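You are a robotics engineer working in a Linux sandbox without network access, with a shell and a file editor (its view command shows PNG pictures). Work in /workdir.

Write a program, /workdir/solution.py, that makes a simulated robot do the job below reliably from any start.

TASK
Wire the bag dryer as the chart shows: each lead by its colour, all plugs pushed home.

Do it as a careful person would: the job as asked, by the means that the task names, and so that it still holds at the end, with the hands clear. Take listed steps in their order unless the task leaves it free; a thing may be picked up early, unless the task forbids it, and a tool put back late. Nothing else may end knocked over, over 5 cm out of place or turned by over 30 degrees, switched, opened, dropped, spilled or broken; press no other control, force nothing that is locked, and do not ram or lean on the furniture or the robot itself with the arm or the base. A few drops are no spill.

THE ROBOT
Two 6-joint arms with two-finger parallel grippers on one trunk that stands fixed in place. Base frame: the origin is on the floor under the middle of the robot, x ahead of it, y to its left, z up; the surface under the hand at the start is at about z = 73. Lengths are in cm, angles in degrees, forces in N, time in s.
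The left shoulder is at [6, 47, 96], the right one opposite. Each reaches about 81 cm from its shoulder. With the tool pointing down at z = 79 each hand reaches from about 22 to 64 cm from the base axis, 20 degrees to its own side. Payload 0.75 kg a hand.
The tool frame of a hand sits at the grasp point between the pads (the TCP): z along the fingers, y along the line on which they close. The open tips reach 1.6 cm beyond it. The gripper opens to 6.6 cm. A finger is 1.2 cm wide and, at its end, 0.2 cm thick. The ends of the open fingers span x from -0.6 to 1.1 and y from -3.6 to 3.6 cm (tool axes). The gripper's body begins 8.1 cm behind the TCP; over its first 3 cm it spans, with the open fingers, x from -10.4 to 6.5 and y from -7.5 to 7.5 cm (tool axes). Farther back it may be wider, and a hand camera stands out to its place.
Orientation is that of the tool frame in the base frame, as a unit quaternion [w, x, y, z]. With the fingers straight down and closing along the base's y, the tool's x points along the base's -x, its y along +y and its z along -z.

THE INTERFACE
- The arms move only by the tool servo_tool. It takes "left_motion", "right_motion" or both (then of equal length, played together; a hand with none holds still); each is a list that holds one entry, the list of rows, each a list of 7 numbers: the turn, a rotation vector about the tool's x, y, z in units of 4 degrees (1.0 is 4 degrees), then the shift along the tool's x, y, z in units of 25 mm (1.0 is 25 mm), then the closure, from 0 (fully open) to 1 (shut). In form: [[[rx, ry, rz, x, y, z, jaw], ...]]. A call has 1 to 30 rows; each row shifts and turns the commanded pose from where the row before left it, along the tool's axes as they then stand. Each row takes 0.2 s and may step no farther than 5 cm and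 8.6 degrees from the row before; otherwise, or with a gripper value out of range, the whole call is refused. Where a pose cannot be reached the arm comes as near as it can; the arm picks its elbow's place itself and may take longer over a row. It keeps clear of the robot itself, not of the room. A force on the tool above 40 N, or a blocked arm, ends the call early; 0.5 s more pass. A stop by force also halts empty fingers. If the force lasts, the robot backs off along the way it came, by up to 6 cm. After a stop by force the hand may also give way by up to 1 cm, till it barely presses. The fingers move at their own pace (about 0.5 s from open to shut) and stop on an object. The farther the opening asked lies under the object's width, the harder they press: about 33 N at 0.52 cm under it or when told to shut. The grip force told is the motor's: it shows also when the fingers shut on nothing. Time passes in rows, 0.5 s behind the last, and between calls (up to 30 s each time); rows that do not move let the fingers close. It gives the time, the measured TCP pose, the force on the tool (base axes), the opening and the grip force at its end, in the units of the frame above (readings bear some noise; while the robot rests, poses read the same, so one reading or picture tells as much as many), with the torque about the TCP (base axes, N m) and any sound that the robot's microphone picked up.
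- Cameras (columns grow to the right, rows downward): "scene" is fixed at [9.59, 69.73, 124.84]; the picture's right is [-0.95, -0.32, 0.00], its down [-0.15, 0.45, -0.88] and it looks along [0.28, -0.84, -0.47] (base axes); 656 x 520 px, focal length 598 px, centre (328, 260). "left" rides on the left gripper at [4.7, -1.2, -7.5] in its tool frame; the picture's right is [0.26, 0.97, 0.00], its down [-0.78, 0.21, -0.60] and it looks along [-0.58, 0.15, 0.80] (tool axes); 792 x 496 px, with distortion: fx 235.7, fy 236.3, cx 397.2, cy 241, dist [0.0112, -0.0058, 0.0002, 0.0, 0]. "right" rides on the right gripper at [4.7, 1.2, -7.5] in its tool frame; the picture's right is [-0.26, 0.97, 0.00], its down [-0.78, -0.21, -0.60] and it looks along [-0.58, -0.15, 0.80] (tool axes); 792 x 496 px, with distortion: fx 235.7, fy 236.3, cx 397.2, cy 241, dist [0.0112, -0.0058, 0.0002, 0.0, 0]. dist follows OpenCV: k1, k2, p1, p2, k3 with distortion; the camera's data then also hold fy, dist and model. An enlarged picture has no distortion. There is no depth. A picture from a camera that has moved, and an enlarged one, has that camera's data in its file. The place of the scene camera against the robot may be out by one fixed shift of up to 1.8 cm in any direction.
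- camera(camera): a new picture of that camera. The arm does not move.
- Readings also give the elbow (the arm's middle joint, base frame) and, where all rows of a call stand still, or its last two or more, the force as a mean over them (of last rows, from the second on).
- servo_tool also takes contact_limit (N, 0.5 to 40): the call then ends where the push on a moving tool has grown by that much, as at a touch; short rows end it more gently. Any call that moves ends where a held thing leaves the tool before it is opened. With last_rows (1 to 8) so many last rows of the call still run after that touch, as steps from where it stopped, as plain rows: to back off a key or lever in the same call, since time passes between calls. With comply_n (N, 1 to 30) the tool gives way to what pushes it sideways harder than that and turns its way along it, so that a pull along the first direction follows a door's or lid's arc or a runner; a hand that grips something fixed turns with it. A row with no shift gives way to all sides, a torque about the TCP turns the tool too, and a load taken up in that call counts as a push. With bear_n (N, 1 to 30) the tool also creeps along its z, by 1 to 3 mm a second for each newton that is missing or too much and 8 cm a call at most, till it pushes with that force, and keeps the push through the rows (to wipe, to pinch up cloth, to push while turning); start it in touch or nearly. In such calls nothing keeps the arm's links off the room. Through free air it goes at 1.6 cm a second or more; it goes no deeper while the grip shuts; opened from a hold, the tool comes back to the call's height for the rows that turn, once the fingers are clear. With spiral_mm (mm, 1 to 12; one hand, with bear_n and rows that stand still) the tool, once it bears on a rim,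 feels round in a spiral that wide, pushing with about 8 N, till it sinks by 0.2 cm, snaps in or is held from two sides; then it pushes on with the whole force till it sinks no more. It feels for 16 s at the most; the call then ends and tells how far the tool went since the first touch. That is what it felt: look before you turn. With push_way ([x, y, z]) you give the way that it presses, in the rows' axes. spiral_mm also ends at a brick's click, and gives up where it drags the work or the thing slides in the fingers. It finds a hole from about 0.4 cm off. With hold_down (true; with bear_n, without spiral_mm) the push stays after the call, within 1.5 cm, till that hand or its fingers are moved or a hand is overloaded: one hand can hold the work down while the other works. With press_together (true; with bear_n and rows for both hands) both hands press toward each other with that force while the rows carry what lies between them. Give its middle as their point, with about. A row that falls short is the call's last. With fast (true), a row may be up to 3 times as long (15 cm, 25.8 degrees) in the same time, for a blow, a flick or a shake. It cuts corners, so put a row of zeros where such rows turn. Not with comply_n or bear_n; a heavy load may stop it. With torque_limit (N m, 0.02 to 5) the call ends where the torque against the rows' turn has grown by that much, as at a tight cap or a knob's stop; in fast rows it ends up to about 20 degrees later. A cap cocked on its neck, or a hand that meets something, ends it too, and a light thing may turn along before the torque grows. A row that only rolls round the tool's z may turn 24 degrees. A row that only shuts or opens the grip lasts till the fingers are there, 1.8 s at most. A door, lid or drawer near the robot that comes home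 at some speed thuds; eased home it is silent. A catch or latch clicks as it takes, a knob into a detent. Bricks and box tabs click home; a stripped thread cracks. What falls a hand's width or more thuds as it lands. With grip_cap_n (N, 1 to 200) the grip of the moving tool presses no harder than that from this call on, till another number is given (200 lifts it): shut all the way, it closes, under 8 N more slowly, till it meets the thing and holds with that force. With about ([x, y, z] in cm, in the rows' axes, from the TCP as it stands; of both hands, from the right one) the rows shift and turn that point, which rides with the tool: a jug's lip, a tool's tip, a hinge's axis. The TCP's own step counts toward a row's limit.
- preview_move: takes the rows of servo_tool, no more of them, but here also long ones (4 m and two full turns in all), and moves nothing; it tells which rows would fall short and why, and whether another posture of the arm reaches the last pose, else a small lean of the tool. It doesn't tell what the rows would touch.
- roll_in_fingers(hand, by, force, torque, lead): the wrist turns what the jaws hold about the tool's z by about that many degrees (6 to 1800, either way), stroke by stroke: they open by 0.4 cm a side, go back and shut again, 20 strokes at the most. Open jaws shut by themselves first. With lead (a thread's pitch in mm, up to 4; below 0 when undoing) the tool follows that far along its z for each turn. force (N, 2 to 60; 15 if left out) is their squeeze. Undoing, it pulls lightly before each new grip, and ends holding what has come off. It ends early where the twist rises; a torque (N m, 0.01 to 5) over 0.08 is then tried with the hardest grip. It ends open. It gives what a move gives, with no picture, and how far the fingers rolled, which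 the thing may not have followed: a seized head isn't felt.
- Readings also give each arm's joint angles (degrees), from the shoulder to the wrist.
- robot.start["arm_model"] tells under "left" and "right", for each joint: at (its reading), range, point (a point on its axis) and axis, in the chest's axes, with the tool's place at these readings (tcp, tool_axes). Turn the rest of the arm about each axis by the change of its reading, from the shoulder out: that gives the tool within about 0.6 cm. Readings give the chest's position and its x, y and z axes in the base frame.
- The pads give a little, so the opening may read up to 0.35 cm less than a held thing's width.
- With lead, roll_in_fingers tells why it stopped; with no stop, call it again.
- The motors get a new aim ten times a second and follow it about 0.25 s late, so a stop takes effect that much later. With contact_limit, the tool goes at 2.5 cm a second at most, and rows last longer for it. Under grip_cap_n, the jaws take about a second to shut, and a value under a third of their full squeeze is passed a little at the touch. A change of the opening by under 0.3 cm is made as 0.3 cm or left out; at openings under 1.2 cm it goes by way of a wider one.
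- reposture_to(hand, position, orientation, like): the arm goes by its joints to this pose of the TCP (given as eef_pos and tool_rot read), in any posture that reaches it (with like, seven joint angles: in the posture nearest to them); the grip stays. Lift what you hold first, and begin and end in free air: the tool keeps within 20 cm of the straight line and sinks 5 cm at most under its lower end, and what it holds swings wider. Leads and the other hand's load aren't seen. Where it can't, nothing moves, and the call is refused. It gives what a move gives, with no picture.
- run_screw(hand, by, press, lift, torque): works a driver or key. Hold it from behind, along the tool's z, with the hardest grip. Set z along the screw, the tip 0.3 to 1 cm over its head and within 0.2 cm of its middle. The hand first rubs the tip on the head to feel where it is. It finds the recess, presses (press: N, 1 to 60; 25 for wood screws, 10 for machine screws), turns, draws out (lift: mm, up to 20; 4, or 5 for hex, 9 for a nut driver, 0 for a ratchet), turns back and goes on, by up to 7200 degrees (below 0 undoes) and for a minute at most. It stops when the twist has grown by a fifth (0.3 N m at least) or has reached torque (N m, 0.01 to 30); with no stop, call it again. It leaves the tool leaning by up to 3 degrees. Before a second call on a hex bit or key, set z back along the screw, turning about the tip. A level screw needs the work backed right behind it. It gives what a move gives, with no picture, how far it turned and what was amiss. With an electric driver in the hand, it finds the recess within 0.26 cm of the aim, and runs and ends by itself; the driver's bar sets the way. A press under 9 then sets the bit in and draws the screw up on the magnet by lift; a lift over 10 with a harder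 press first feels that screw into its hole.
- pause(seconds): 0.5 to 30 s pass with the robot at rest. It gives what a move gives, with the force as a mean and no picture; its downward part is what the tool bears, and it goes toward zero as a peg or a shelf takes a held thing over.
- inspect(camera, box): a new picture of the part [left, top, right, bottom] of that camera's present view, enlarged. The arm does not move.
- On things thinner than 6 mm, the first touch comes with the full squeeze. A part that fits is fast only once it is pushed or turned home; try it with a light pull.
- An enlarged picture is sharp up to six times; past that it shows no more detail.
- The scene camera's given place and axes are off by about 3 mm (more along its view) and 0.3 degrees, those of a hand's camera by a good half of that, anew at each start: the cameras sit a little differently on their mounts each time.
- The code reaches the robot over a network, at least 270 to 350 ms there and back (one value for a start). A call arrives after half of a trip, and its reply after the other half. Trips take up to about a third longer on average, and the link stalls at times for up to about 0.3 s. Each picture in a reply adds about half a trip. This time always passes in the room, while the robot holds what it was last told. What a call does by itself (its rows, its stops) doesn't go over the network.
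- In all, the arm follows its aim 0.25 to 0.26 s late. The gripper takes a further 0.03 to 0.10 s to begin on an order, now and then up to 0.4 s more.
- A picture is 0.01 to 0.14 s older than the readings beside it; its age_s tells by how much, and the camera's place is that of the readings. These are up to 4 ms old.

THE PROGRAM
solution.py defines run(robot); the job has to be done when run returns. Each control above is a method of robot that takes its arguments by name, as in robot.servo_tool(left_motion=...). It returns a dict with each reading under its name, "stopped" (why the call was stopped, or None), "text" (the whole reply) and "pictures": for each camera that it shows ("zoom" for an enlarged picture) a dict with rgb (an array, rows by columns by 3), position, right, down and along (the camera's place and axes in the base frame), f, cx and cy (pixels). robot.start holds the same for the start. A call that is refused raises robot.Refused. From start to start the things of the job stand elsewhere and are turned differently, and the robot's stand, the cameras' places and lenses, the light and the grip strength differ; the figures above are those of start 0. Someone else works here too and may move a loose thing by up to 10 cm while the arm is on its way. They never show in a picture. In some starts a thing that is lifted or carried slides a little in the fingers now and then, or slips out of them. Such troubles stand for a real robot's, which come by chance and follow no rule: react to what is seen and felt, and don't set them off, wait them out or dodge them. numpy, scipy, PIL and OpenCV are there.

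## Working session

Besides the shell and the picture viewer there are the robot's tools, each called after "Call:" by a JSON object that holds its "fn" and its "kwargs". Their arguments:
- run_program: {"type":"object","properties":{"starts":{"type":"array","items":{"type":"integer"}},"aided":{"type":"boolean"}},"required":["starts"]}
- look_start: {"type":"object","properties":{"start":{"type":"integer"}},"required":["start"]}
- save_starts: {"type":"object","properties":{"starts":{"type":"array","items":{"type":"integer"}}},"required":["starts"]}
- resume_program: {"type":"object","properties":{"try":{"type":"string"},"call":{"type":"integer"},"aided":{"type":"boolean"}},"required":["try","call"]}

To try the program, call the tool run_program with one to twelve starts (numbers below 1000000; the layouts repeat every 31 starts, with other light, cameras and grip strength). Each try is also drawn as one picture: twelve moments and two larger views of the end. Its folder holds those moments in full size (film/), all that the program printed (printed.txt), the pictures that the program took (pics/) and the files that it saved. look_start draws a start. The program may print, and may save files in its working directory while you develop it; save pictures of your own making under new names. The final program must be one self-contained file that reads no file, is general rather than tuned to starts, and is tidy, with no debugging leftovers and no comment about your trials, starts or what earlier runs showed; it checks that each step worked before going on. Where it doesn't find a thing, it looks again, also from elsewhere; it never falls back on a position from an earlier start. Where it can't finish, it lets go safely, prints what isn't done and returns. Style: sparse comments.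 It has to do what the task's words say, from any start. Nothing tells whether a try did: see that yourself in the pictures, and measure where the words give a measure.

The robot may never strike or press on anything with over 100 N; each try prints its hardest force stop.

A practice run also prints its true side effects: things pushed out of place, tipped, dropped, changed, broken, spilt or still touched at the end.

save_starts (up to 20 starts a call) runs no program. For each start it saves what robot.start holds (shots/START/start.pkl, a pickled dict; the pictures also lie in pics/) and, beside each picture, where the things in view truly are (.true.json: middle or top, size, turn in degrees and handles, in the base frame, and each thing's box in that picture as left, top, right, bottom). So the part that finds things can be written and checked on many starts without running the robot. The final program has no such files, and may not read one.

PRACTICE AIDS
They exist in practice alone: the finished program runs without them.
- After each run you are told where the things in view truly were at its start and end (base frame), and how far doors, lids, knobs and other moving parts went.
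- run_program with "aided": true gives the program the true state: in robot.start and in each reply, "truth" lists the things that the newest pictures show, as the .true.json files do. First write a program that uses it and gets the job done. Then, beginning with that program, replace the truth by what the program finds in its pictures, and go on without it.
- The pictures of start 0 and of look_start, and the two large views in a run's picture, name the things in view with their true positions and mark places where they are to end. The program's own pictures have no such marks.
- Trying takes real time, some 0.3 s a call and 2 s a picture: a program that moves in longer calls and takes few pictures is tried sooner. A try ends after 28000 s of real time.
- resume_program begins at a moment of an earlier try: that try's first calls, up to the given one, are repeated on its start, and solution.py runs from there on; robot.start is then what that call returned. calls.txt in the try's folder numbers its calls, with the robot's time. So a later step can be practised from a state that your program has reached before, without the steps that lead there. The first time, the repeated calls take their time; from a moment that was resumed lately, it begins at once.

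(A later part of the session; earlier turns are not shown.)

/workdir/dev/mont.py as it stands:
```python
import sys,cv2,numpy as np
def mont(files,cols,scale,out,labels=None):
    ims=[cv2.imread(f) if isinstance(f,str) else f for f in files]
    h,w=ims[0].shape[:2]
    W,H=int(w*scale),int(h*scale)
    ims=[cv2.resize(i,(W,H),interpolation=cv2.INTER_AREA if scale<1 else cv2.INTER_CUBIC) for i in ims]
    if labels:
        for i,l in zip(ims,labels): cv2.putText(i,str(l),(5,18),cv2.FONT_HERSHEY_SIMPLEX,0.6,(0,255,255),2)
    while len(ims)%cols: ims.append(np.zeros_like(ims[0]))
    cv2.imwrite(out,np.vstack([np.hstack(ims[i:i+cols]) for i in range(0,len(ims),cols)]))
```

```bash
cd /workdir/runs; sed -n 330,460p 017_start6/printed.txt | cut -c1-130 | grep -v -E "seen|travel|approach"; echo ======; grep -E "===|feel|push|touch|RESULT|!!|plug for|down" 017_start5/printed.txt | cut -c1-120 | head -220
```

```text
[403] touch [-0.02 -0.02 -0.09]
[404] feel 3 [ 0.43 -0.26  0.09] [-4.79 -3.12  0.5 ]
[408] measure True [-2.27  5.82  3.65] [-0.44  0.67 -0.67] 0.51
[413] touch [ 0.04  0.01 -0.02]
[414] feel 3 [ 0.48 -0.16  0.09] [-0.71  1.3  -1.6 ]
[415] push 10 [ 0.75 -0.01  0.01] 0.58 [-7.41  3.27 -3.2 ]
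[416] push 13 [ 0.81 -0.02  0.01] 0.44 [-14.4   -0.46  -0.1 ]
[417] push 16 [ 0.84 -0.01 -0.01] 0.38 [-17.9   -0.48  -1.9 ]
[418] push 18 [ 0.94  0.01 -0.01] 0.35 [-18.51   1.42   2.5 ]
[419] push 20 [ 0.94  0.02 -0.  ] 0.4 [-23.58  -4.11  -1.2 ]
[420] push 22 [0.98 0.04 0.01] 0.27 [-22.79  -2.5    2.4 ]
[421] push 24 [1.08 0.08 0.06] 0.45 [-25.57  -7.11   3.9 ]
[422] push 26 [1.09 0.08 0.08] 0.53 [-29.66 -10.13  -1.4 ]
[423] push 28 [1.13 0.1  0.11] 0.54 [-29.66  -9.73   1.8 ]
[424] push 30 [1.13 0.12 0.15] 0.52 [-32.44 -12.85   1.5 ]
[427] measure True [-0.29  5.96  3.99] [-1.54 -9.24 -0.05] 0.67
[431] measure True [-0.54  5.98  3.94] [-0.79  0.27 -4.13] 0.96
[431] RESULT 1 False 0.54
[431] === next reseat 1
[431] plan 0.99 right 1 [ 0. 25.  0.] [ 0. -0.  0.]
[435] measure True [-0.54  5.99  3.95] [-0.51  0.6  -1.14] 0.99
[435] RESULT 1 False 0.54
[438] down [-0.09  0.19  0.01] [1.1 0.5 1.3]
[440] push 10 [ 0.5  -0.08 -0.1 ] 0.43 [-9.6  -0.34 -0.3 ]
[441] push 13 [ 0.6  -0.07 -0.1 ] 0.3 [-13.29  -1.16   0.3 ]
[442] push 16 [ 0.66 -0.06 -0.11] 0.25 [-15.2    0.23  -2.1 ]
[443] !! None ['heard: snap']
[443] push 18 [ 1.01 -0.14 -0.01] 0.34 [-13.71   1.24  -3.2 ]
[448] measure True [-0.04  5.99  3.98] [ 0.69  0.19 -0.18] 0.88
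[448] RESULT 1 True 0.04
[448] === next connect 2
[448] plan 0.87 right 1 [ 0. 25.  0.] [ 0. -0.  0.]
[452] measure True [-7.26  9.94  0.5 ] [22.97 -0.83  0.01] 1.0
[452] room 4.0
[454] down [-0.07 -0.2  -0.07] [-0.69 -2.    0.7 ]
[458] measure True [-2.64  1.9   3.94] [-0.04  0.62  0.39] 0.56
[461] touch [ 0.12 -0.06  0.05]
[462] feel 3 [0.28 0.01 0.  ] [-2.6  -0.01  0.7 ]
[463] feel 6 [0.43 0.02 0.03] [-5.4   1.08 -2.1 ]
[464] push 10 [ 0.65 -0.03  0.  ] 0.71 [-7.11  1.27 -2.4 ]
[465] push 13 [ 0.83 -0.01  0.02] 0.5 [-12.4   -0.65  -2.  ]
[466] push 16 [ 0.97 -0.04  0.05] 0.41 [-17.2   -1.08  -0.9 ]
[467] push 18 [1.03 0.   0.04] 0.3 [-19.49  -1.49   0.2 ]
[468] push 20 [ 1.08 -0.01  0.04] 0.33 [-23.49  -3.3    0.5 ]
[469] push 22 [1.14 0.01 0.04] 0.31 [-23.78  -3.7    0.1 ]
[470] push 24 [1.29 0.02 0.05] 0.35 [-27.98  -4.12  -0.5 ]
[471] push 26 [1.33 0.05 0.03] 0.29 [-25.58  -5.51  -1.1 ]
[472] push 28 [1.34 0.06 0.03] 0.28 [-29.77  -7.93  -1.9 ]
[473] push 30 [1.36 0.07 0.02] 0.38 [-28.86  -8.83  -1.8 ]
[474] !! None ['heard: snap']
[478] measure True [-0.14  2.01  4.01] [-0.14  0.02  0.61] 0.99
[478] RESULT 2 True 0.14
[478] plan 6.47 right 1 [ 0. 35.  0.] [ 0. -0.  0.]
[482] measure True [ -0.06 -30.96   4.01] [-0.31  0.1  -0.71] 0.78
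[482] RESULT blower True 0.06
[482] plan 0.38 right 1 [ 0. 25.  0.] [ 0. -0.  0.]
[485] measure True [ -0.05 -17.47   4.04] [0.05 0.29 0.13] 1.0
[485] RESULT drying plate True 0.05
[485] plan 0.67 right 1 [ 0. 25.  0.] [ 0. -0.  0.]
[488] measure True [ 0.01 -6.03  3.95] [-0.51  0.32 -2.05] 0.98
[488] RESULT 4 True -0.01
[488] plan 0.77 right 1 [ 0. 25.  0.] [ 0. -0.  0.]
[491] measure True [ 0.01 -2.01  3.97] [ 0.91 -0.54  2.5 ] 0.93
[491] RESULT 3 True -0.01
[491] plan 0.87 right 1 [ 0. 25.  0.] [ 0. -0.  0.]
[494] measure True [-0.14  2.    4.02] [-0.18  0.01  0.6 ] 0.97
[494] RESULT 2 True 0.14
[494] plan 0.99 right 1 [ 0. 25.  0.] [ 0. -0.  0.]
[497] measure True [-0.05  5.99  3.99] [ 0.66  0.06 -0.38] 0.9
[497] RESULT 1 True 0.05
[497] plan 0.94 left 1 [ 0. 25.  0.] [ 0. -0.  0.]
[501] measure True [-0.06 15.77  4.04] [-0.27  0.07 -0.43] 0.99
[501] RESULT bag counter True 0.06
[501] plan 0.62 left 1 [ 0. 25.  0.] [ 0. -0.  0.]
[504] measure True [-0.23 28.44  4.02] [-0.69  0.01 -1.67] 0.52
[504] RESULT paste warmer False 0.23
[504] === next reseat paste warmer
[504] plan 0.62 left 1 [ 0. 25.  0.] [ 0. -0.  0.]
[507] measure True [-0.15 28.45  3.97] [-0.67  0.05 -1.82] 0.43
[509] measure True [-0.2  28.45  4.  ] [-0.62 -0.13 -1.57] 0.44
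[513] measure True [-0.23 28.46  4.01] [-0.55  0.29 -0.88] 0.56
[513] RESULT paste warmer False 0.23
[515] down [-0.05  0.12 -0.04] [-2.81  1.29  1.5 ]
[517] push 10 [ 0.78  0.04 -0.01] 0.41 [-14.4    0.74   0.8 ]
[518] push 13 [ 0.79  0.02 -0.02] 0.25 [-15.61   2.43   1.  ]
[519] push 16 [ 0.79  0.03 -0.01] 0.49 [-18.41   1.72   0.6 ]
[520] !! None ['heard: snap']
[520] push 18 [ 0.85  0.03 -0.02] 0.48 [-18.61   1.42  -0.6 ]
[521] push 20 [0.99 0.02 0.  ] 0.39 [-20.4    0.71  -2.6 ]
[526] measure True [ 0.02 28.42  4.  ] [-0.1  -0.26 -0.78] 0.52
[526] RESULT paste warmer True -0.02
[526] plan 0.62 left 1 [ 0. 25.  0.] [ 0. -0.  0.]
[530] measure True [ 0.01 28.44  4.01] [ 0.09 -0.09 -0.29] 0.49
[532] measure True [ 0.02 28.44  4.  ] [ 0.02 -0.11 -0.34] 0.5
[532] RESULT paste warmer True -0.02
[532] plan 0.94 left 1 [ 0. 25.  0.] [ 0. -0.  0.]
[535] measure True [-0.05 15.77  4.03] [-0.28  0.09 -0.52] 1.0
[535] RESULT bag counter True 0.05
[535] plan 0.99 right 1 [ 0. 25.  0.] [ 0. -0.  0.]
[539] measure True [0.   5.96 3.94] [0.51 0.43 0.6 ] 1.0
[539] RESULT 1 True -0.0
[539] plan 0.87 right 1 [ 0. 25.  0.] [ 0. -0.  0.]
[543] measure True [-0.14  2.    4.02] [-0.18 -0.    0.77] 0.96
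[543] RESULT 2 True 0.14
======
[24] === next connect blower
[29] down [-0.07  0.08  0.01] [-0.92 -1.29  1.5 ]
blue plug for blower: the plug sits badly in the fingers
[39] === next connect 3
[45] down [-0.11  0.01 -0.  ] [-0.73 -2.29  1.5 ]
[52] touch [ 0.1  -0.06 -0.04]
[53] feel 3 [ 0.46 -0.25 -0.05] [-4.95 -3.43 -0.3 ]
[62] touch [ 0.19 -0.01 -0.  ]
[63] feel 3 [ 0.5  -0.18 -0.02] [-4.55 -3.53  0.  ]
[64] push 10 [0.71 0.1  0.  ] 0.24 [-11.31  -0.94  -2.3 ]
[65] push 13 [ 0.74  0.12 -0.01] 0.32 [-14.38   1.61   0.5 ]
[66] push 16 [ 0.76  0.15 -0.03] 0.25 [-18.01  -0.24   2.1 ]
[67] push 18 [ 0.78  0.17 -0.04] 0.16 [-18.18   1.36   0.  ]
[68] push 20 [ 0.8   0.17 -0.03] 0.16 [-21.64  -2.69  -2.9 ]
[69] push 22 [0.81 0.19 0.  ] 0.23 [-21.75  -3.38  -4.5 ]
[70] push 24 [0.83 0.18 0.  ] 0.42 [-22.53  -1.77  -2.1 ]
[71] push 26 [0.84 0.2  0.01] 0.41 [-24.91  -7.04  -1.3 ]
[72] push 28 [0.87 0.23 0.08] 0.47 [-29.07 -11.68  -2.6 ]
[73] push 30 [0.91 0.27 0.12] 0.51 [-28.78 -12.18  -4.5 ]
[80] RESULT 3 False 0.67
[80] === next reseat 3
[84] RESULT 3 False 0.69
[86] down [-0.   -0.    0.03] [-1.04 -2.78  1.  ]
[88] push 10 [ 0.49 -0.   -0.02] 0.43 [-13.95  -3.3    1.7 ]
[89] push 13 [ 0.53 -0.01 -0.02] 0.31 [-15.54  -2.27   1.2 ]
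[90] push 16 [ 0.62 -0.   -0.05] 0.41 [-20.08  -5.5    1.5 ]
[91] !! None ['heard: snap']
[91] push 18 [ 1.01 -0.03 -0.02] 0.36 [-16.5   -0.06  -3.4 ]
[96] RESULT 3 True -0.01
[96] === next connect 4
[106] down [-0.   -0.06 -0.04] [-1.44 -2.98  0.7 ]
[115] touch [ 0.1  -0.04  0.02]
[116] feel 3 [ 0.31 -0.25 -0.01] [-3.49  0.95 -0.8 ]
[117] feel 6 [ 0.45 -0.08 -0.06] [-7.32 -1.29 -1.  ]
[118] push 10 [0.55 0.   0.  ] 0.15 [-8.8   0.33 -1.4 ]
[119] push 13 [ 0.65  0.02 -0.02] 0.21 [-11.99   0.98  -0.5 ]
[120] push 16 [ 0.68  0.03 -0.03] 0.31 [-17.22  -1.14  -0.9 ]
[121] push 18 [ 0.7   0.04 -0.02] 0.2 [-19.71  -0.51  -2.3 ]
[122] push 20 [ 0.74  0.04 -0.03] 0.17 [-18.61  -0.72  -0.7 ]
[123] push 22 [ 0.78  0.04 -0.01] 0.16 [-21.83  -1.87  -1.8 ]
[124] push 24 [ 0.8   0.05 -0.01] 0.35 [-23.36  -4.15  -2.8 ]
[125] push 26 [ 0.84  0.08 -0.04] 0.79 [-24.78  -5.03  -2.7 ]
[126] push 28 [ 0.89  0.11 -0.02] 0.46 [-29.52  -7.86  -3.  ]
[127] push 30 [ 0.92  0.12 -0.02] 0.42 [-30.75 -10.04  -2.5 ]
[134] RESULT 4 False 0.13
[137] === next connect bag counter
[143] down [ 0.11 -0.08  0.  ] [0.21 0.4  1.3 ]
[150] touch [ 0.12 -0.02 -0.03]
[151] feel 3 [ 0.28 -0.02  0.03] [-2.9   0.14  1.6 ]
[152] feel 6 [ 0.42 -0.01  0.04] [-6.59  1.   -0.7 ]
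[153] push 10 [0.68 0.04 0.03] 0.3 [-5.73 -2.12 -3.8 ]
[154] push 13 [0.92 0.05 0.02] 0.31 [-11.22  -1.44  -2.  ]
[155] push 16 [1.02 0.06 0.01] 0.29 [-15.18   1.32  -1.2 ]
[156] push 18 [1.24 0.08 0.01] 0.29 [-15.61  -0.77  -3.1 ]
[157] !! None ['heard: snap']
[157] push 20 [1.44 0.08 0.01] 0.12 [-20.48   1.8   -0.7 ]
[162] RESULT bag counter True -0.0
[165] === next connect paste warmer
[170] down [-0.   -0.01  0.02] [-4.07  2.46  4.  ]
[179] touch [ 0.06 -0.03 -0.12]
[180] feel 3 [0.27 0.11 0.03] [-0.81 -0.69 -5.7 ]
[181] feel 6 [ 0.45  0.12 -0.01] [-4.7   0.26 -2.  ]
[182] push 10 [0.59 0.04 0.02] 0.4 [-7.81 -0.7  -2.4 ]
[183] push 13 [0.74 0.01 0.01] 0.18 [-13.11  -0.93  -1.9 ]
[184] push 16 [0.8  0.05 0.01] 0.24 [-16.69   0.82  -0.9 ]
[185] push 18 [0.87 0.05 0.  ] 0.3 [-19.57   2.56   0.1 ]
[186] push 20 [0.94 0.06 0.01] 0.21 [-22.48   1.4   -0.4 ]
[187] push 22 [1.   0.06 0.02] 0.26 [-21.78   1.29  -0.2 ]
[188] !! None ['heard: snap']
[188] push 24 [ 1.17  0.08 -0.  ] 0.28 [-22.91  -0.4   -3.2 ]
[193] RESULT paste warmer True -0.03
[196] === next connect blower
[202] down [ 0.02 -0.09 -0.  ] [-0.82 -1.59  1.9 ]
[211] touch [ 0.12 -0.04 -0.03]
[212] feel 3 [ 0.34 -0.3   0.01] [-1.5   0.12  0.7 ]
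[221] touch [ 0.1  -0.07 -0.05]
[222] feel 3 [ 0.26 -0.17  0.  ] [-2.31 -0.37  0.3 ]
[223] feel 6 [ 0.4  -0.15 -0.  ] [-5.   -0.23 -1.3 ]
[224] feel 9 [ 0.5  -0.16 -0.  ] [-9.22 -1.18 -0.2 ]
[225] push 10 [ 0.56 -0.   -0.02] 0.19 [-10.63  -1.86   1.7 ]
[226] push 13 [ 0.61  0.01 -0.  ] 0.31 [-13.     0.37  -0.1 ]
[227] push 16 [ 0.71  0.   -0.  ] 0.14 [-16.21  -0.29  -0.3 ]
[228] push 18 [ 0.78  0.02 -0.01] 0.33 [-18.9   -0.15  -1.2 ]
[229] push 20 [ 0.84  0.02 -0.01] 0.16 [-20.29   1.07  -0.9 ]
[230] push 22 [ 0.89  0.04 -0.01] 0.24 [-20.7    0.27  -1.7 ]
[231] push 24 [ 0.93  0.02 -0.02] 0.31 [-22.07   2.09  -3.  ]
[232] push 26 [ 1.02  0.04 -0.02] 0.29 [-23.1   -0.09  -3.5 ]
[233] !! None ['heard: snap']
[233] push 28 [1.15 0.03 0.  ] 0.25 [-25.99   0.94  -4.5 ]
[238] RESULT blower True -0.02
[241] === next connect drying plate
[246] down [ 0.04 -0.09  0.03] [-0.71 -0.39  2.4 ]
[254] touch [ 0.18 -0.02 -0.06]
[255] feel 3 [ 0.36 -0.07  0.  ] [-3.5   0.15 -1.  ]
[256] feel 6 [ 0.48 -0.07 -0.02] [-7.43 -2.    0.8 ]
[257] push 10 [0.63 0.03 0.  ] 0.24 [-10.61  -0.85   0.  ]
[258] push 13 [ 0.68  0.04 -0.01] 0.37 [-15.42  -1.69   1.  ]
[259] push 16 [ 0.7   0.03 -0.04] 0.23 [-18.3    0.25  -1.2 ]
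[260] push 18 [ 0.71  0.03 -0.06] 0.17 [-19.5   -0.13  -1.1 ]
[261] push 20 [ 0.74  0.03 -0.05] 0.24 [-23.02  -1.18   0.7 ]
[262] push 22 [ 0.77  0.05 -0.05] 0.31 [-22.99   0.72  -1.9 ]
[263] push 24 [ 0.78  0.05 -0.06] 0.19 [-24.89   0.54  -0.9 ]
[264] push 26 [ 0.81  0.06 -0.07] 0.33 [-28.39   0.69  -1.1 ]
[265] push 28 [ 0.82  0.05 -0.06] 0.21 [-29.71  -0.49  -2.5 ]
[266] push 30 [ 0.86  0.06 -0.03] 0.16 [-30.62  -1.28  -1.9 ]
[273] RESULT drying plate False 0.35
[273] === next reseat drying plate
[277] RESULT drying plate False 0.34
[280] down [-0.08  0.04  0.05] [-1.52 -1.08  0.8 ]
[282] push 10 [ 0.7  -0.01 -0.02] 0.26 [-15.35  -3.78   3.8 ]
[283] push 13 [ 0.71 -0.03 -0.03] 0.7 [-18.32  -1.14   1.6 ]
[284] push 16 [ 0.72 -0.01 -0.03] 0.63 [-21.03  -2.2    3.1 ]
[285] push 18 [ 0.74 -0.01 -0.06] 0.41 [-23.53  -1.77   1.5 ]
[286] push 20 [ 0.85 -0.   -0.06] 0.25 [-22.02  -1.29  -1.1 ]
[287] !! None ['heard: snap']
[287] push 22 [ 1.08 -0.04 -0.07] 0.24 [-21.71  -0.69  -2.8 ]
[292] RESULT drying plate True -0.02
[292] === next move_aside 2
[299] down [ 0.02  0.09 -0.01] [-1.29  1.02  2.  ]
[307] === next connect 1
[312] down [ 0.01 -0.04  0.02] [0.2 0.2 0.6]
[320] touch [ 0.07 -0.07 -0.05]
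[321] feel 3 [ 0.2   0.04 -0.01] [-3.8   0.35 -0.5 ]
[322] feel 6 [ 0.3   0.05 -0.01] [-6.88  1.7   0.3 ]
[323] feel 9 [0.47 0.07 0.  ] [-8.8   0.22 -1.1 ]
[324] push 10 [ 0.5   0.   -0.01] 0.14 [-11.97   1.87   1.9 ]
[325] push 13 [ 0.52  0.02 -0.03] 0.19 [-14.07   1.9    0.7 ]
[326] push 16 [ 0.57  0.05 -0.02] 0.19 [-15.78   1.42  -1.  ]
[327] push 18 [0.61 0.09 0.01] 0.24 [-18.63  -1.64  -0.8 ]
[328] push 20 [0.65 0.09 0.01] 0.34 [-21.37   2.4   -1.6 ]
[329] push 22 [0.69 0.08 0.02] 0.4 [-22.16   3.21  -0.8 ]
[330] !! None ['heard: snap']
[330] push 24 [1.02 0.08 0.03] 0.62 [-18.27   2.36  -4.7 ]
[335] RESULT 1 True -0.05
[338] === next connect 2
[343] down [-0.07 -0.05 -0.01] [-0.87  1.81  0.9 ]
[350] touch [-0.05 -0.01  0.02]
[351] feel 3 [0.14 0.06 0.06] [-2.88  1.34  0.5 ]
[352] feel 6 [0.39 0.02 0.08] [-7.16  2.8   0.5 ]
[353] feel 9 [0.73 0.06 0.06] [-9.47  2.23 -0.2 ]
[354] push 10 [0.8  0.   0.01] 0.29 [-11.39   1.06   1.4 ]
[355] push 13 [0.88 0.04 0.  ] 0.15 [-14.87   1.91   1.  ]
[356] push 16 [0.91 0.07 0.02] 0.15 [-18.55   3.76   1.  ]
[357] push 18 [1.01 0.06 0.01] 0.33 [-21.84   4.7    1.5 ]
[358] push 20 [1.11 0.07 0.03] 0.25 [-21.33   5.5   -0.7 ]
[359] !! None ['heard: snap']
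[359] push 22 [1.4  0.08 0.02] 0.22 [-21.63   5.4   -2.4 ]
[364] RESULT 2 True 0.02
[370] RESULT paste warmer True None
[373] RESULT bag counter True 0.05
[376] RESULT 1 True -0.09
[379] RESULT 2 True 0.02
[383] RESULT 3 True 0.07
[387] RESULT 4 False 0.21
[390] RESULT drying plate True -0.04
[393] RESULT blower True -0.01
[393] === next reseat paste warmer
[408] RESULT paste warmer True -0.04
[408] === next reseat 4
[413] RESULT 4 False 0.22
[415] down [0.04 0.16 0.06] [-1.23 -2.48  0.5 ]
[417] push 10 [ 0.8  -0.   -0.02] 0.27 [-14.87  -4.8    2.3 ]
[418] push 13 [ 0.81 -0.   -0.03] 0.68 [-17.23  -2.17   2.7 ]
[419] push 16 [ 0.84 -0.01 -0.04] 0.54 [-20.24  -2.82   1.2 ]
[420] !! None ['heard: snap']
[420] push 18 [ 0.98 -0.   -0.02] 0.43 [-17.28   1.54  -2.7 ]
[421] push 20 [ 1.1  -0.   -0.04] 0.22 [-21.32  -1.01  -2.4 ]
[426] RESULT 4 True -0.03
[430] RESULT blower True -0.01
[433] RESULT drying plate True -0.0
[436] RESULT 4 True -0.06
[439] RESULT 3 True 0.04
[443] RESULT 2 True 0.03
[446] RESULT 1 True -0.09
[449] RESULT bag counter True 0.04
[454] RESULT paste warmer True None
[454] === next reseat paste warmer
[465] RESULT paste warmer True 0.03
[470] RESULT paste warmer True None
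[473] RESULT bag counter True 0.04
[476] RESULT 1 True -0.08
[479] RESULT 2 True 0.01
[483] RESULT 3 True 0.04
[486] RESULT 4 True -0.08
[489] RESULT drying plate True -0.0
[492] RESULT blower True -0.02
[492] === next reseat paste warmer
[507] RESULT paste warmer True -0.01
[513] RESULT paste warmer True 0.01
[516] RESULT bag counter True 0.04
[519] RESULT 1 True -0.08
[522] RESULT 2 True 0.0
[526] RESULT 3 True 0.04
[529] RESULT 4 True -0.05
[532] RESULT drying plate True -0.0
[535] RESULT blower True 0.0
```

```bash
cd /workdir/dev; cat > lg.py <<'E'
import pickle,glob,sys,cv2,numpy as np
from mont import mont
def load(run):
    run=str(run); r,_,s=run.partition(':')
    d=sorted(glob.glob(f'/workdir/runs/{int(r):03d}_'+(f'start{s}' if s else '*')))[0]
    return pickle.load(open(d+'/log.pkl','rb'))
def pics(log): return [(i,c,p) for i,(n,k,r) in enumerate(log) for c,p in r.get('pictures',{}).items()]
def show(log,calls,cols,sc):
    ims=[]
    for c in calls:
        p=list(log[c-1][2]['pictures'].values())[0]; im=p['rgb']
        if isinstance(im,bytes): im=cv2.imdecode(np.frombuffer(im,np.uint8),1)[...,::-1]
        ims.append(cv2.resize((im[::-1,::-1,::-1] if log[c-1][1].get('camera')!='scene' else im[...,::-1]).copy(),(792,496)))
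    mont(ims,cols,sc,'/workdir/dev/m1.png',[f'call{c}' for c in calls])
if __name__=='__main__':
    st,log=load(sys.argv[1]); P=pics(log)
    if len(sys.argv)==2: print([(i+1,c) for n,(i,c,p) in enumerate(P)]); sys.exit()
    show(log,eval('np.r_['+sys.argv[2]+']'),int(sys.argv[3]),float(sys.argv[4]))
E
cat replay.py; python3 - <<'E'
from lg import *
st,log=load('17:6')
print(len(log)); print(log[36][2]['truth'][:30])
print([(i+1,c) for n,(i,c,p) in enumerate(pics(log))][:60])
print(log[75][2]['text'])
print('truth' in log[75][2], log[75][2].get('truth'))
show(log,[37,70,85,86,128,130,282,301,305],3,0.75)
E
```

```text
from core import *
from lg import load
np.set_printoptions(precision=2,suppress=True,linewidth=170)
class Dummy:
    def __init__(s,st): s.start=st
def walk(run):
    """yields (index, hand, pictures at that pose) after the fix"""
    st,log=load(run); cal=Calibration(); H={s:Hand(Dummy(st),s,cal) for s in('left','right')}; i=0
    while i<len(log):
        n,k,r=log[i]
        if 'left_eef_pos' in r:
            for h in H.values():
                q=h.joints; h.take(r)
                if abs(q-h.joints).max()>.3: h.trim=np.eye(4)
        if n in('camera','inspect') and k['camera']!='scene':
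            j=i; ps=[]
            while j<len(log) and log[j][0] in('camera','inspect') and log[j][1]['camera']==k['camera']:
                ps.append(Picture(list(log[j][2]['pictures'].values())[0])); ps[-1].truth=log[j][2].get('truth'); j+=1
            h=H[k['camera']]; h.prior=h.camera(); h.fixed=h.fix(ps[0])
            yield i,h,ps
            i=j
        else: i+=1
556
[{'name': 'red lead', 'centre': [29.6, 3.6, 73.2], 'corners': [[40.5, -8.6, 73.6], [36.9, 18.1, 73.6], [25.7, 15.7, 73.2], [29.3, -8.9, 73.2]], 'top_z': 73.6}, {'name': 'red plug', 'centre': [42.6, -8.3, 73.6], 'size': [1.3, 1.2, 4.8], 'yaw': -82.0, 'tilt': 90, 'foot_top_z': [73.0, 74.2]}, {'name': 'red plug', 'centre': [39.0, 18.4, 73.6], 'size': [1.3, 1.2, 4.8], 'yaw': -82.0, 'tilt': 90, 'foot_top_z': [73.0, 74.2]}, {'name': 'white lead', 'centre': [35.4, 5.7, 73.3], 'corners': [[42.4, 12.6, 73.6], [34.9, 12.8, 73.2], [33.2, -1.1, 73.2], [40.5, -2.8, 73.6]], 'top_z': 73.6}, {'name': 'white plug', 'centre': [42.8, -3.1, 73.6], 'size': [1.3, 1.2, 5.2], 'yaw': -97.0, 'tilt': 90, 'foot_top_z': [73.0, 74.2]}, {'name': 'white plug', 'centre': [44.7, 12.3, 73.6], 'size': [1.3, 1.2, 5.2], 'yaw': -97.0, 'tilt': 90, 'foot_top_z': [73.0, 74.2]}, {'name': 'yellow lead', 'centre': [39.2, -22.6, 74.6], 'corners': [[47.1, -27.5, 77.0], [39.7, -16.6, 73.2], [35.2, -17.4, 73.3], [38.7, -28.5, 75.6]], 'top_z': 77.0}, {'name': 'yellow plug', 'centre': [45.5, -19.5, 73.6], 'size': [1.3, 1.2, 4.8], 'yaw': -117.0, 'tilt': 90, 'foot_top_z': [73.0, 74.2]}, {'name': 'yellow plug', 'centre': [49.3, -27.5, 77.0], 'size': [1.3, 1.2, 4.8], 'yaw': -91.0, 'tilt': 90, 'foot_top_z': [76.4, 77.6]}, {'name': 'blue lead', 'centre': [33.7, -24.5, 73.2], 'corners': [[44.0, -11.8, 73.6], [32.5, -12.4, 73.2], [30.4, -36.8, 73.2], [41.7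, -38.7, 73.6]], 'top_z': 73.6}, {'name': 'blue plug', 'centre': [46.2, -12.0, 73.6], 'size': [1.3, 1.2, 4.8], 'yaw': -95.0, 'tilt': 90, 'foot_top_z': [73.0, 74.2]}, {'name': 'blue plug', 'centre': [43.8, -38.9, 73.6], 'size': [1.3, 1.2, 4.8], 'yaw': -95.0, 'tilt': 90, 'foot_top_z': [73.0, 74.2]}, {'name': 'wiring chart', 'centre': [76.3, -16.3, 86.3], 'size': [42.0, 19.3, 26.5], 'yaw': -89.0, 'tilt': 0, 'foot_top_z': [73.0, 99.5]}]
[(3, 'left'), (4, 'zoom'), (6, 'left'), (7, 'zoom'), (9, 'left'), (10, 'zoom'), (13, 'left'), (16, 'right'), (18, 'right'), (20, 'right'), (24, 'left'), (27, 'right'), (29, 'right'), (30, 'zoom'), (36, 'right'), (37, 'zoom'), (45, 'right'), (46, 'zoom'), (53, 'right'), (54, 'zoom'), (61, 'right'), (62, 'zoom'), (69, 'right'), (70, 'zoom'), (85, 'right'), (86, 'zoom'), (87, 'right'), (88, 'zoom'), (89, 'right'), (90, 'zoom'), (91, 'right'), (92, 'zoom'), (93, 'right'), (94, 'zoom'), (100, 'right'), (102, 'right'), (103, 'zoom'), (108, 'right'), (109, 'zoom'), (127, 'right'), (128, 'zoom'), (129, 'right'), (130, 'zoom'), (133, 'right'), (134, 'zoom'), (137, 'right'), (138, 'zoom'), (150, 'right'), (151, 'zoom'), (155, 'left'), (156, 'zoom'), (161, 'left'), (162, 'zoom'), (180, 'left'), (181, 'zoom'), (184, 'left'), (186, 'left'), (187, 'zoom'), (195, 'left'), (196, 'zoom')]
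t: 113.4
left_eef_pos: [30.29, 34.52, 98.08]
left_tool_rot: [0.007, 0.008, 1.0, 0.015]
left_force: [0.8, 0.0, -0.9]
left_wrist_torque: [-0.01, -0.05, 0.0]
left_grip_width: 6.6
left_grasp_force: 0.1
left_joint angles: [28.6, -14.0, 0.0, 120.4, -1.9, 73.6, 28.2]
left_elbow: [4.7, 47.69, 126.61]
right_eef_pos: [49.6, -28.26, 79.62]
right_tool_rot: [0.166, 0.003, 0.986, 0.031]
right_force: [-0.4, -0.9, 0.5]
right_wrist_torque: [0.0, 0.08, 0.0]
right_grip_width: 1.19
right_grasp_force: 27.2
right_joint angles: [25.4, 28.7, 0.0, 105.8, -11.1, 27.2, 34.8]
right_elbow: [23.7, -38.61, 119.5]
right joints allow a turn about the tool's z of: [140.0, -210.0]
chest position: [-0.01, 0.01, 96.01]
chest axes: [[1.0, 0.0, 0.0], [0.0, 1.0, 0.0], [0.0, 0.0, 1.0]]
True [{'name': 'red lead', 'centre': [29.6, 3.6, 73.2], 'corners': [[40.5, -8.6, 73.6], [36.9, 18.1, 73.6], [25.7, 15.7, 73.2], [29.3, -8.9, 73.2]], 'top_z': 73.6}, {'name': 'red plug', 'centre': [42.6, -8.3, 73.6], 'size': [1.3, 1.2, 4.8], 'yaw': -82.0, 'tilt': 90, 'foot_top_z': [73.0, 74.2]}, {'name': 'red plug', 'centre': [39.0, 18.4, 73.6], 'size': [1.3, 1.2, 4.8], 'yaw': -82.0, 'tilt': 90, 'foot_top_z': [73.0, 74.2]}, {'name': 'white lead', 'centre': [35.4, 5.7, 73.3], 'corners': [[42.4, 12.6, 73.6], [34.9, 12.8, 73.2], [33.2, -1.1, 73.2], [40.5, -2.8, 73.6]], 'top_z': 73.6}, {'name': 'white plug', 'centre': [42.8, -3.1, 73.6], 'size': [1.3, 1.2, 5.2], 'yaw': -97.0, 'tilt': 90, 'foot_top_z': [73.0, 74.2]}, {'name': 'white plug', 'centre': [44.7, 12.3, 73.6], 'size': [1.3, 1.2, 5.2], 'yaw': -97.0, 'tilt': 90, 'foot_top_z': [73.0, 74.2]}, {'name': 'yellow lead', 'centre': [39.9, -22.5, 75.4], 'corners': [[48.3, -27.5, 78.0], [38.9, -16.0, 73.2], [35.5, -17.6, 73.6], [40.3, -28.4, 77.2]], 'top_z': 78.1}, {'name': 'yellow plug',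 'centre': [45.5, -19.4, 73.6], 'size': [1.3, 1.2, 4.8], 'yaw': -121.0, 'tilt': 90, 'foot_top_z': [73.0, 74.2]}, {'name': 'yellow plug', 'centre': [50.5, -27.5, 77.7], 'size': [1.3, 1.2, 4.8], 'yaw': -90.0, 'tilt': 83, 'foot_top_z': [76.8, 78.7]}, {'name': 'blue lead', 'centre': [33.7, -24.5, 73.2], 'corners': [[44.0, -11.8, 73.6], [32.5, -12.4, 73.2], [30.4, -36.8, 73.2], [41.7, -38.7, 73.6]], 'top_z': 73.6}, {'name': 'blue plug', 'centre': [46.2, -12.0, 73.6], 'size': [1.3, 1.2, 4.8], 'yaw': -95.0, 'tilt': 90, 'foot_top_z': [73.0, 74.2]}, {'name': 'blue plug', 'centre': [43.8, -38.9, 73.6], 'size': [1.3, 1.2, 4.8], 'yaw': -95.0, 'tilt': 90, 'foot_top_z': [73.0, 74.2]}, {'name': 'wiring chart', 'centre': [76.3, -16.3, 86.3], 'size': [42.0, 19.3, 26.5], 'yaw': -89.0, 'tilt': 0, 'foot_top_z': [73.0, 99.5]}]
```

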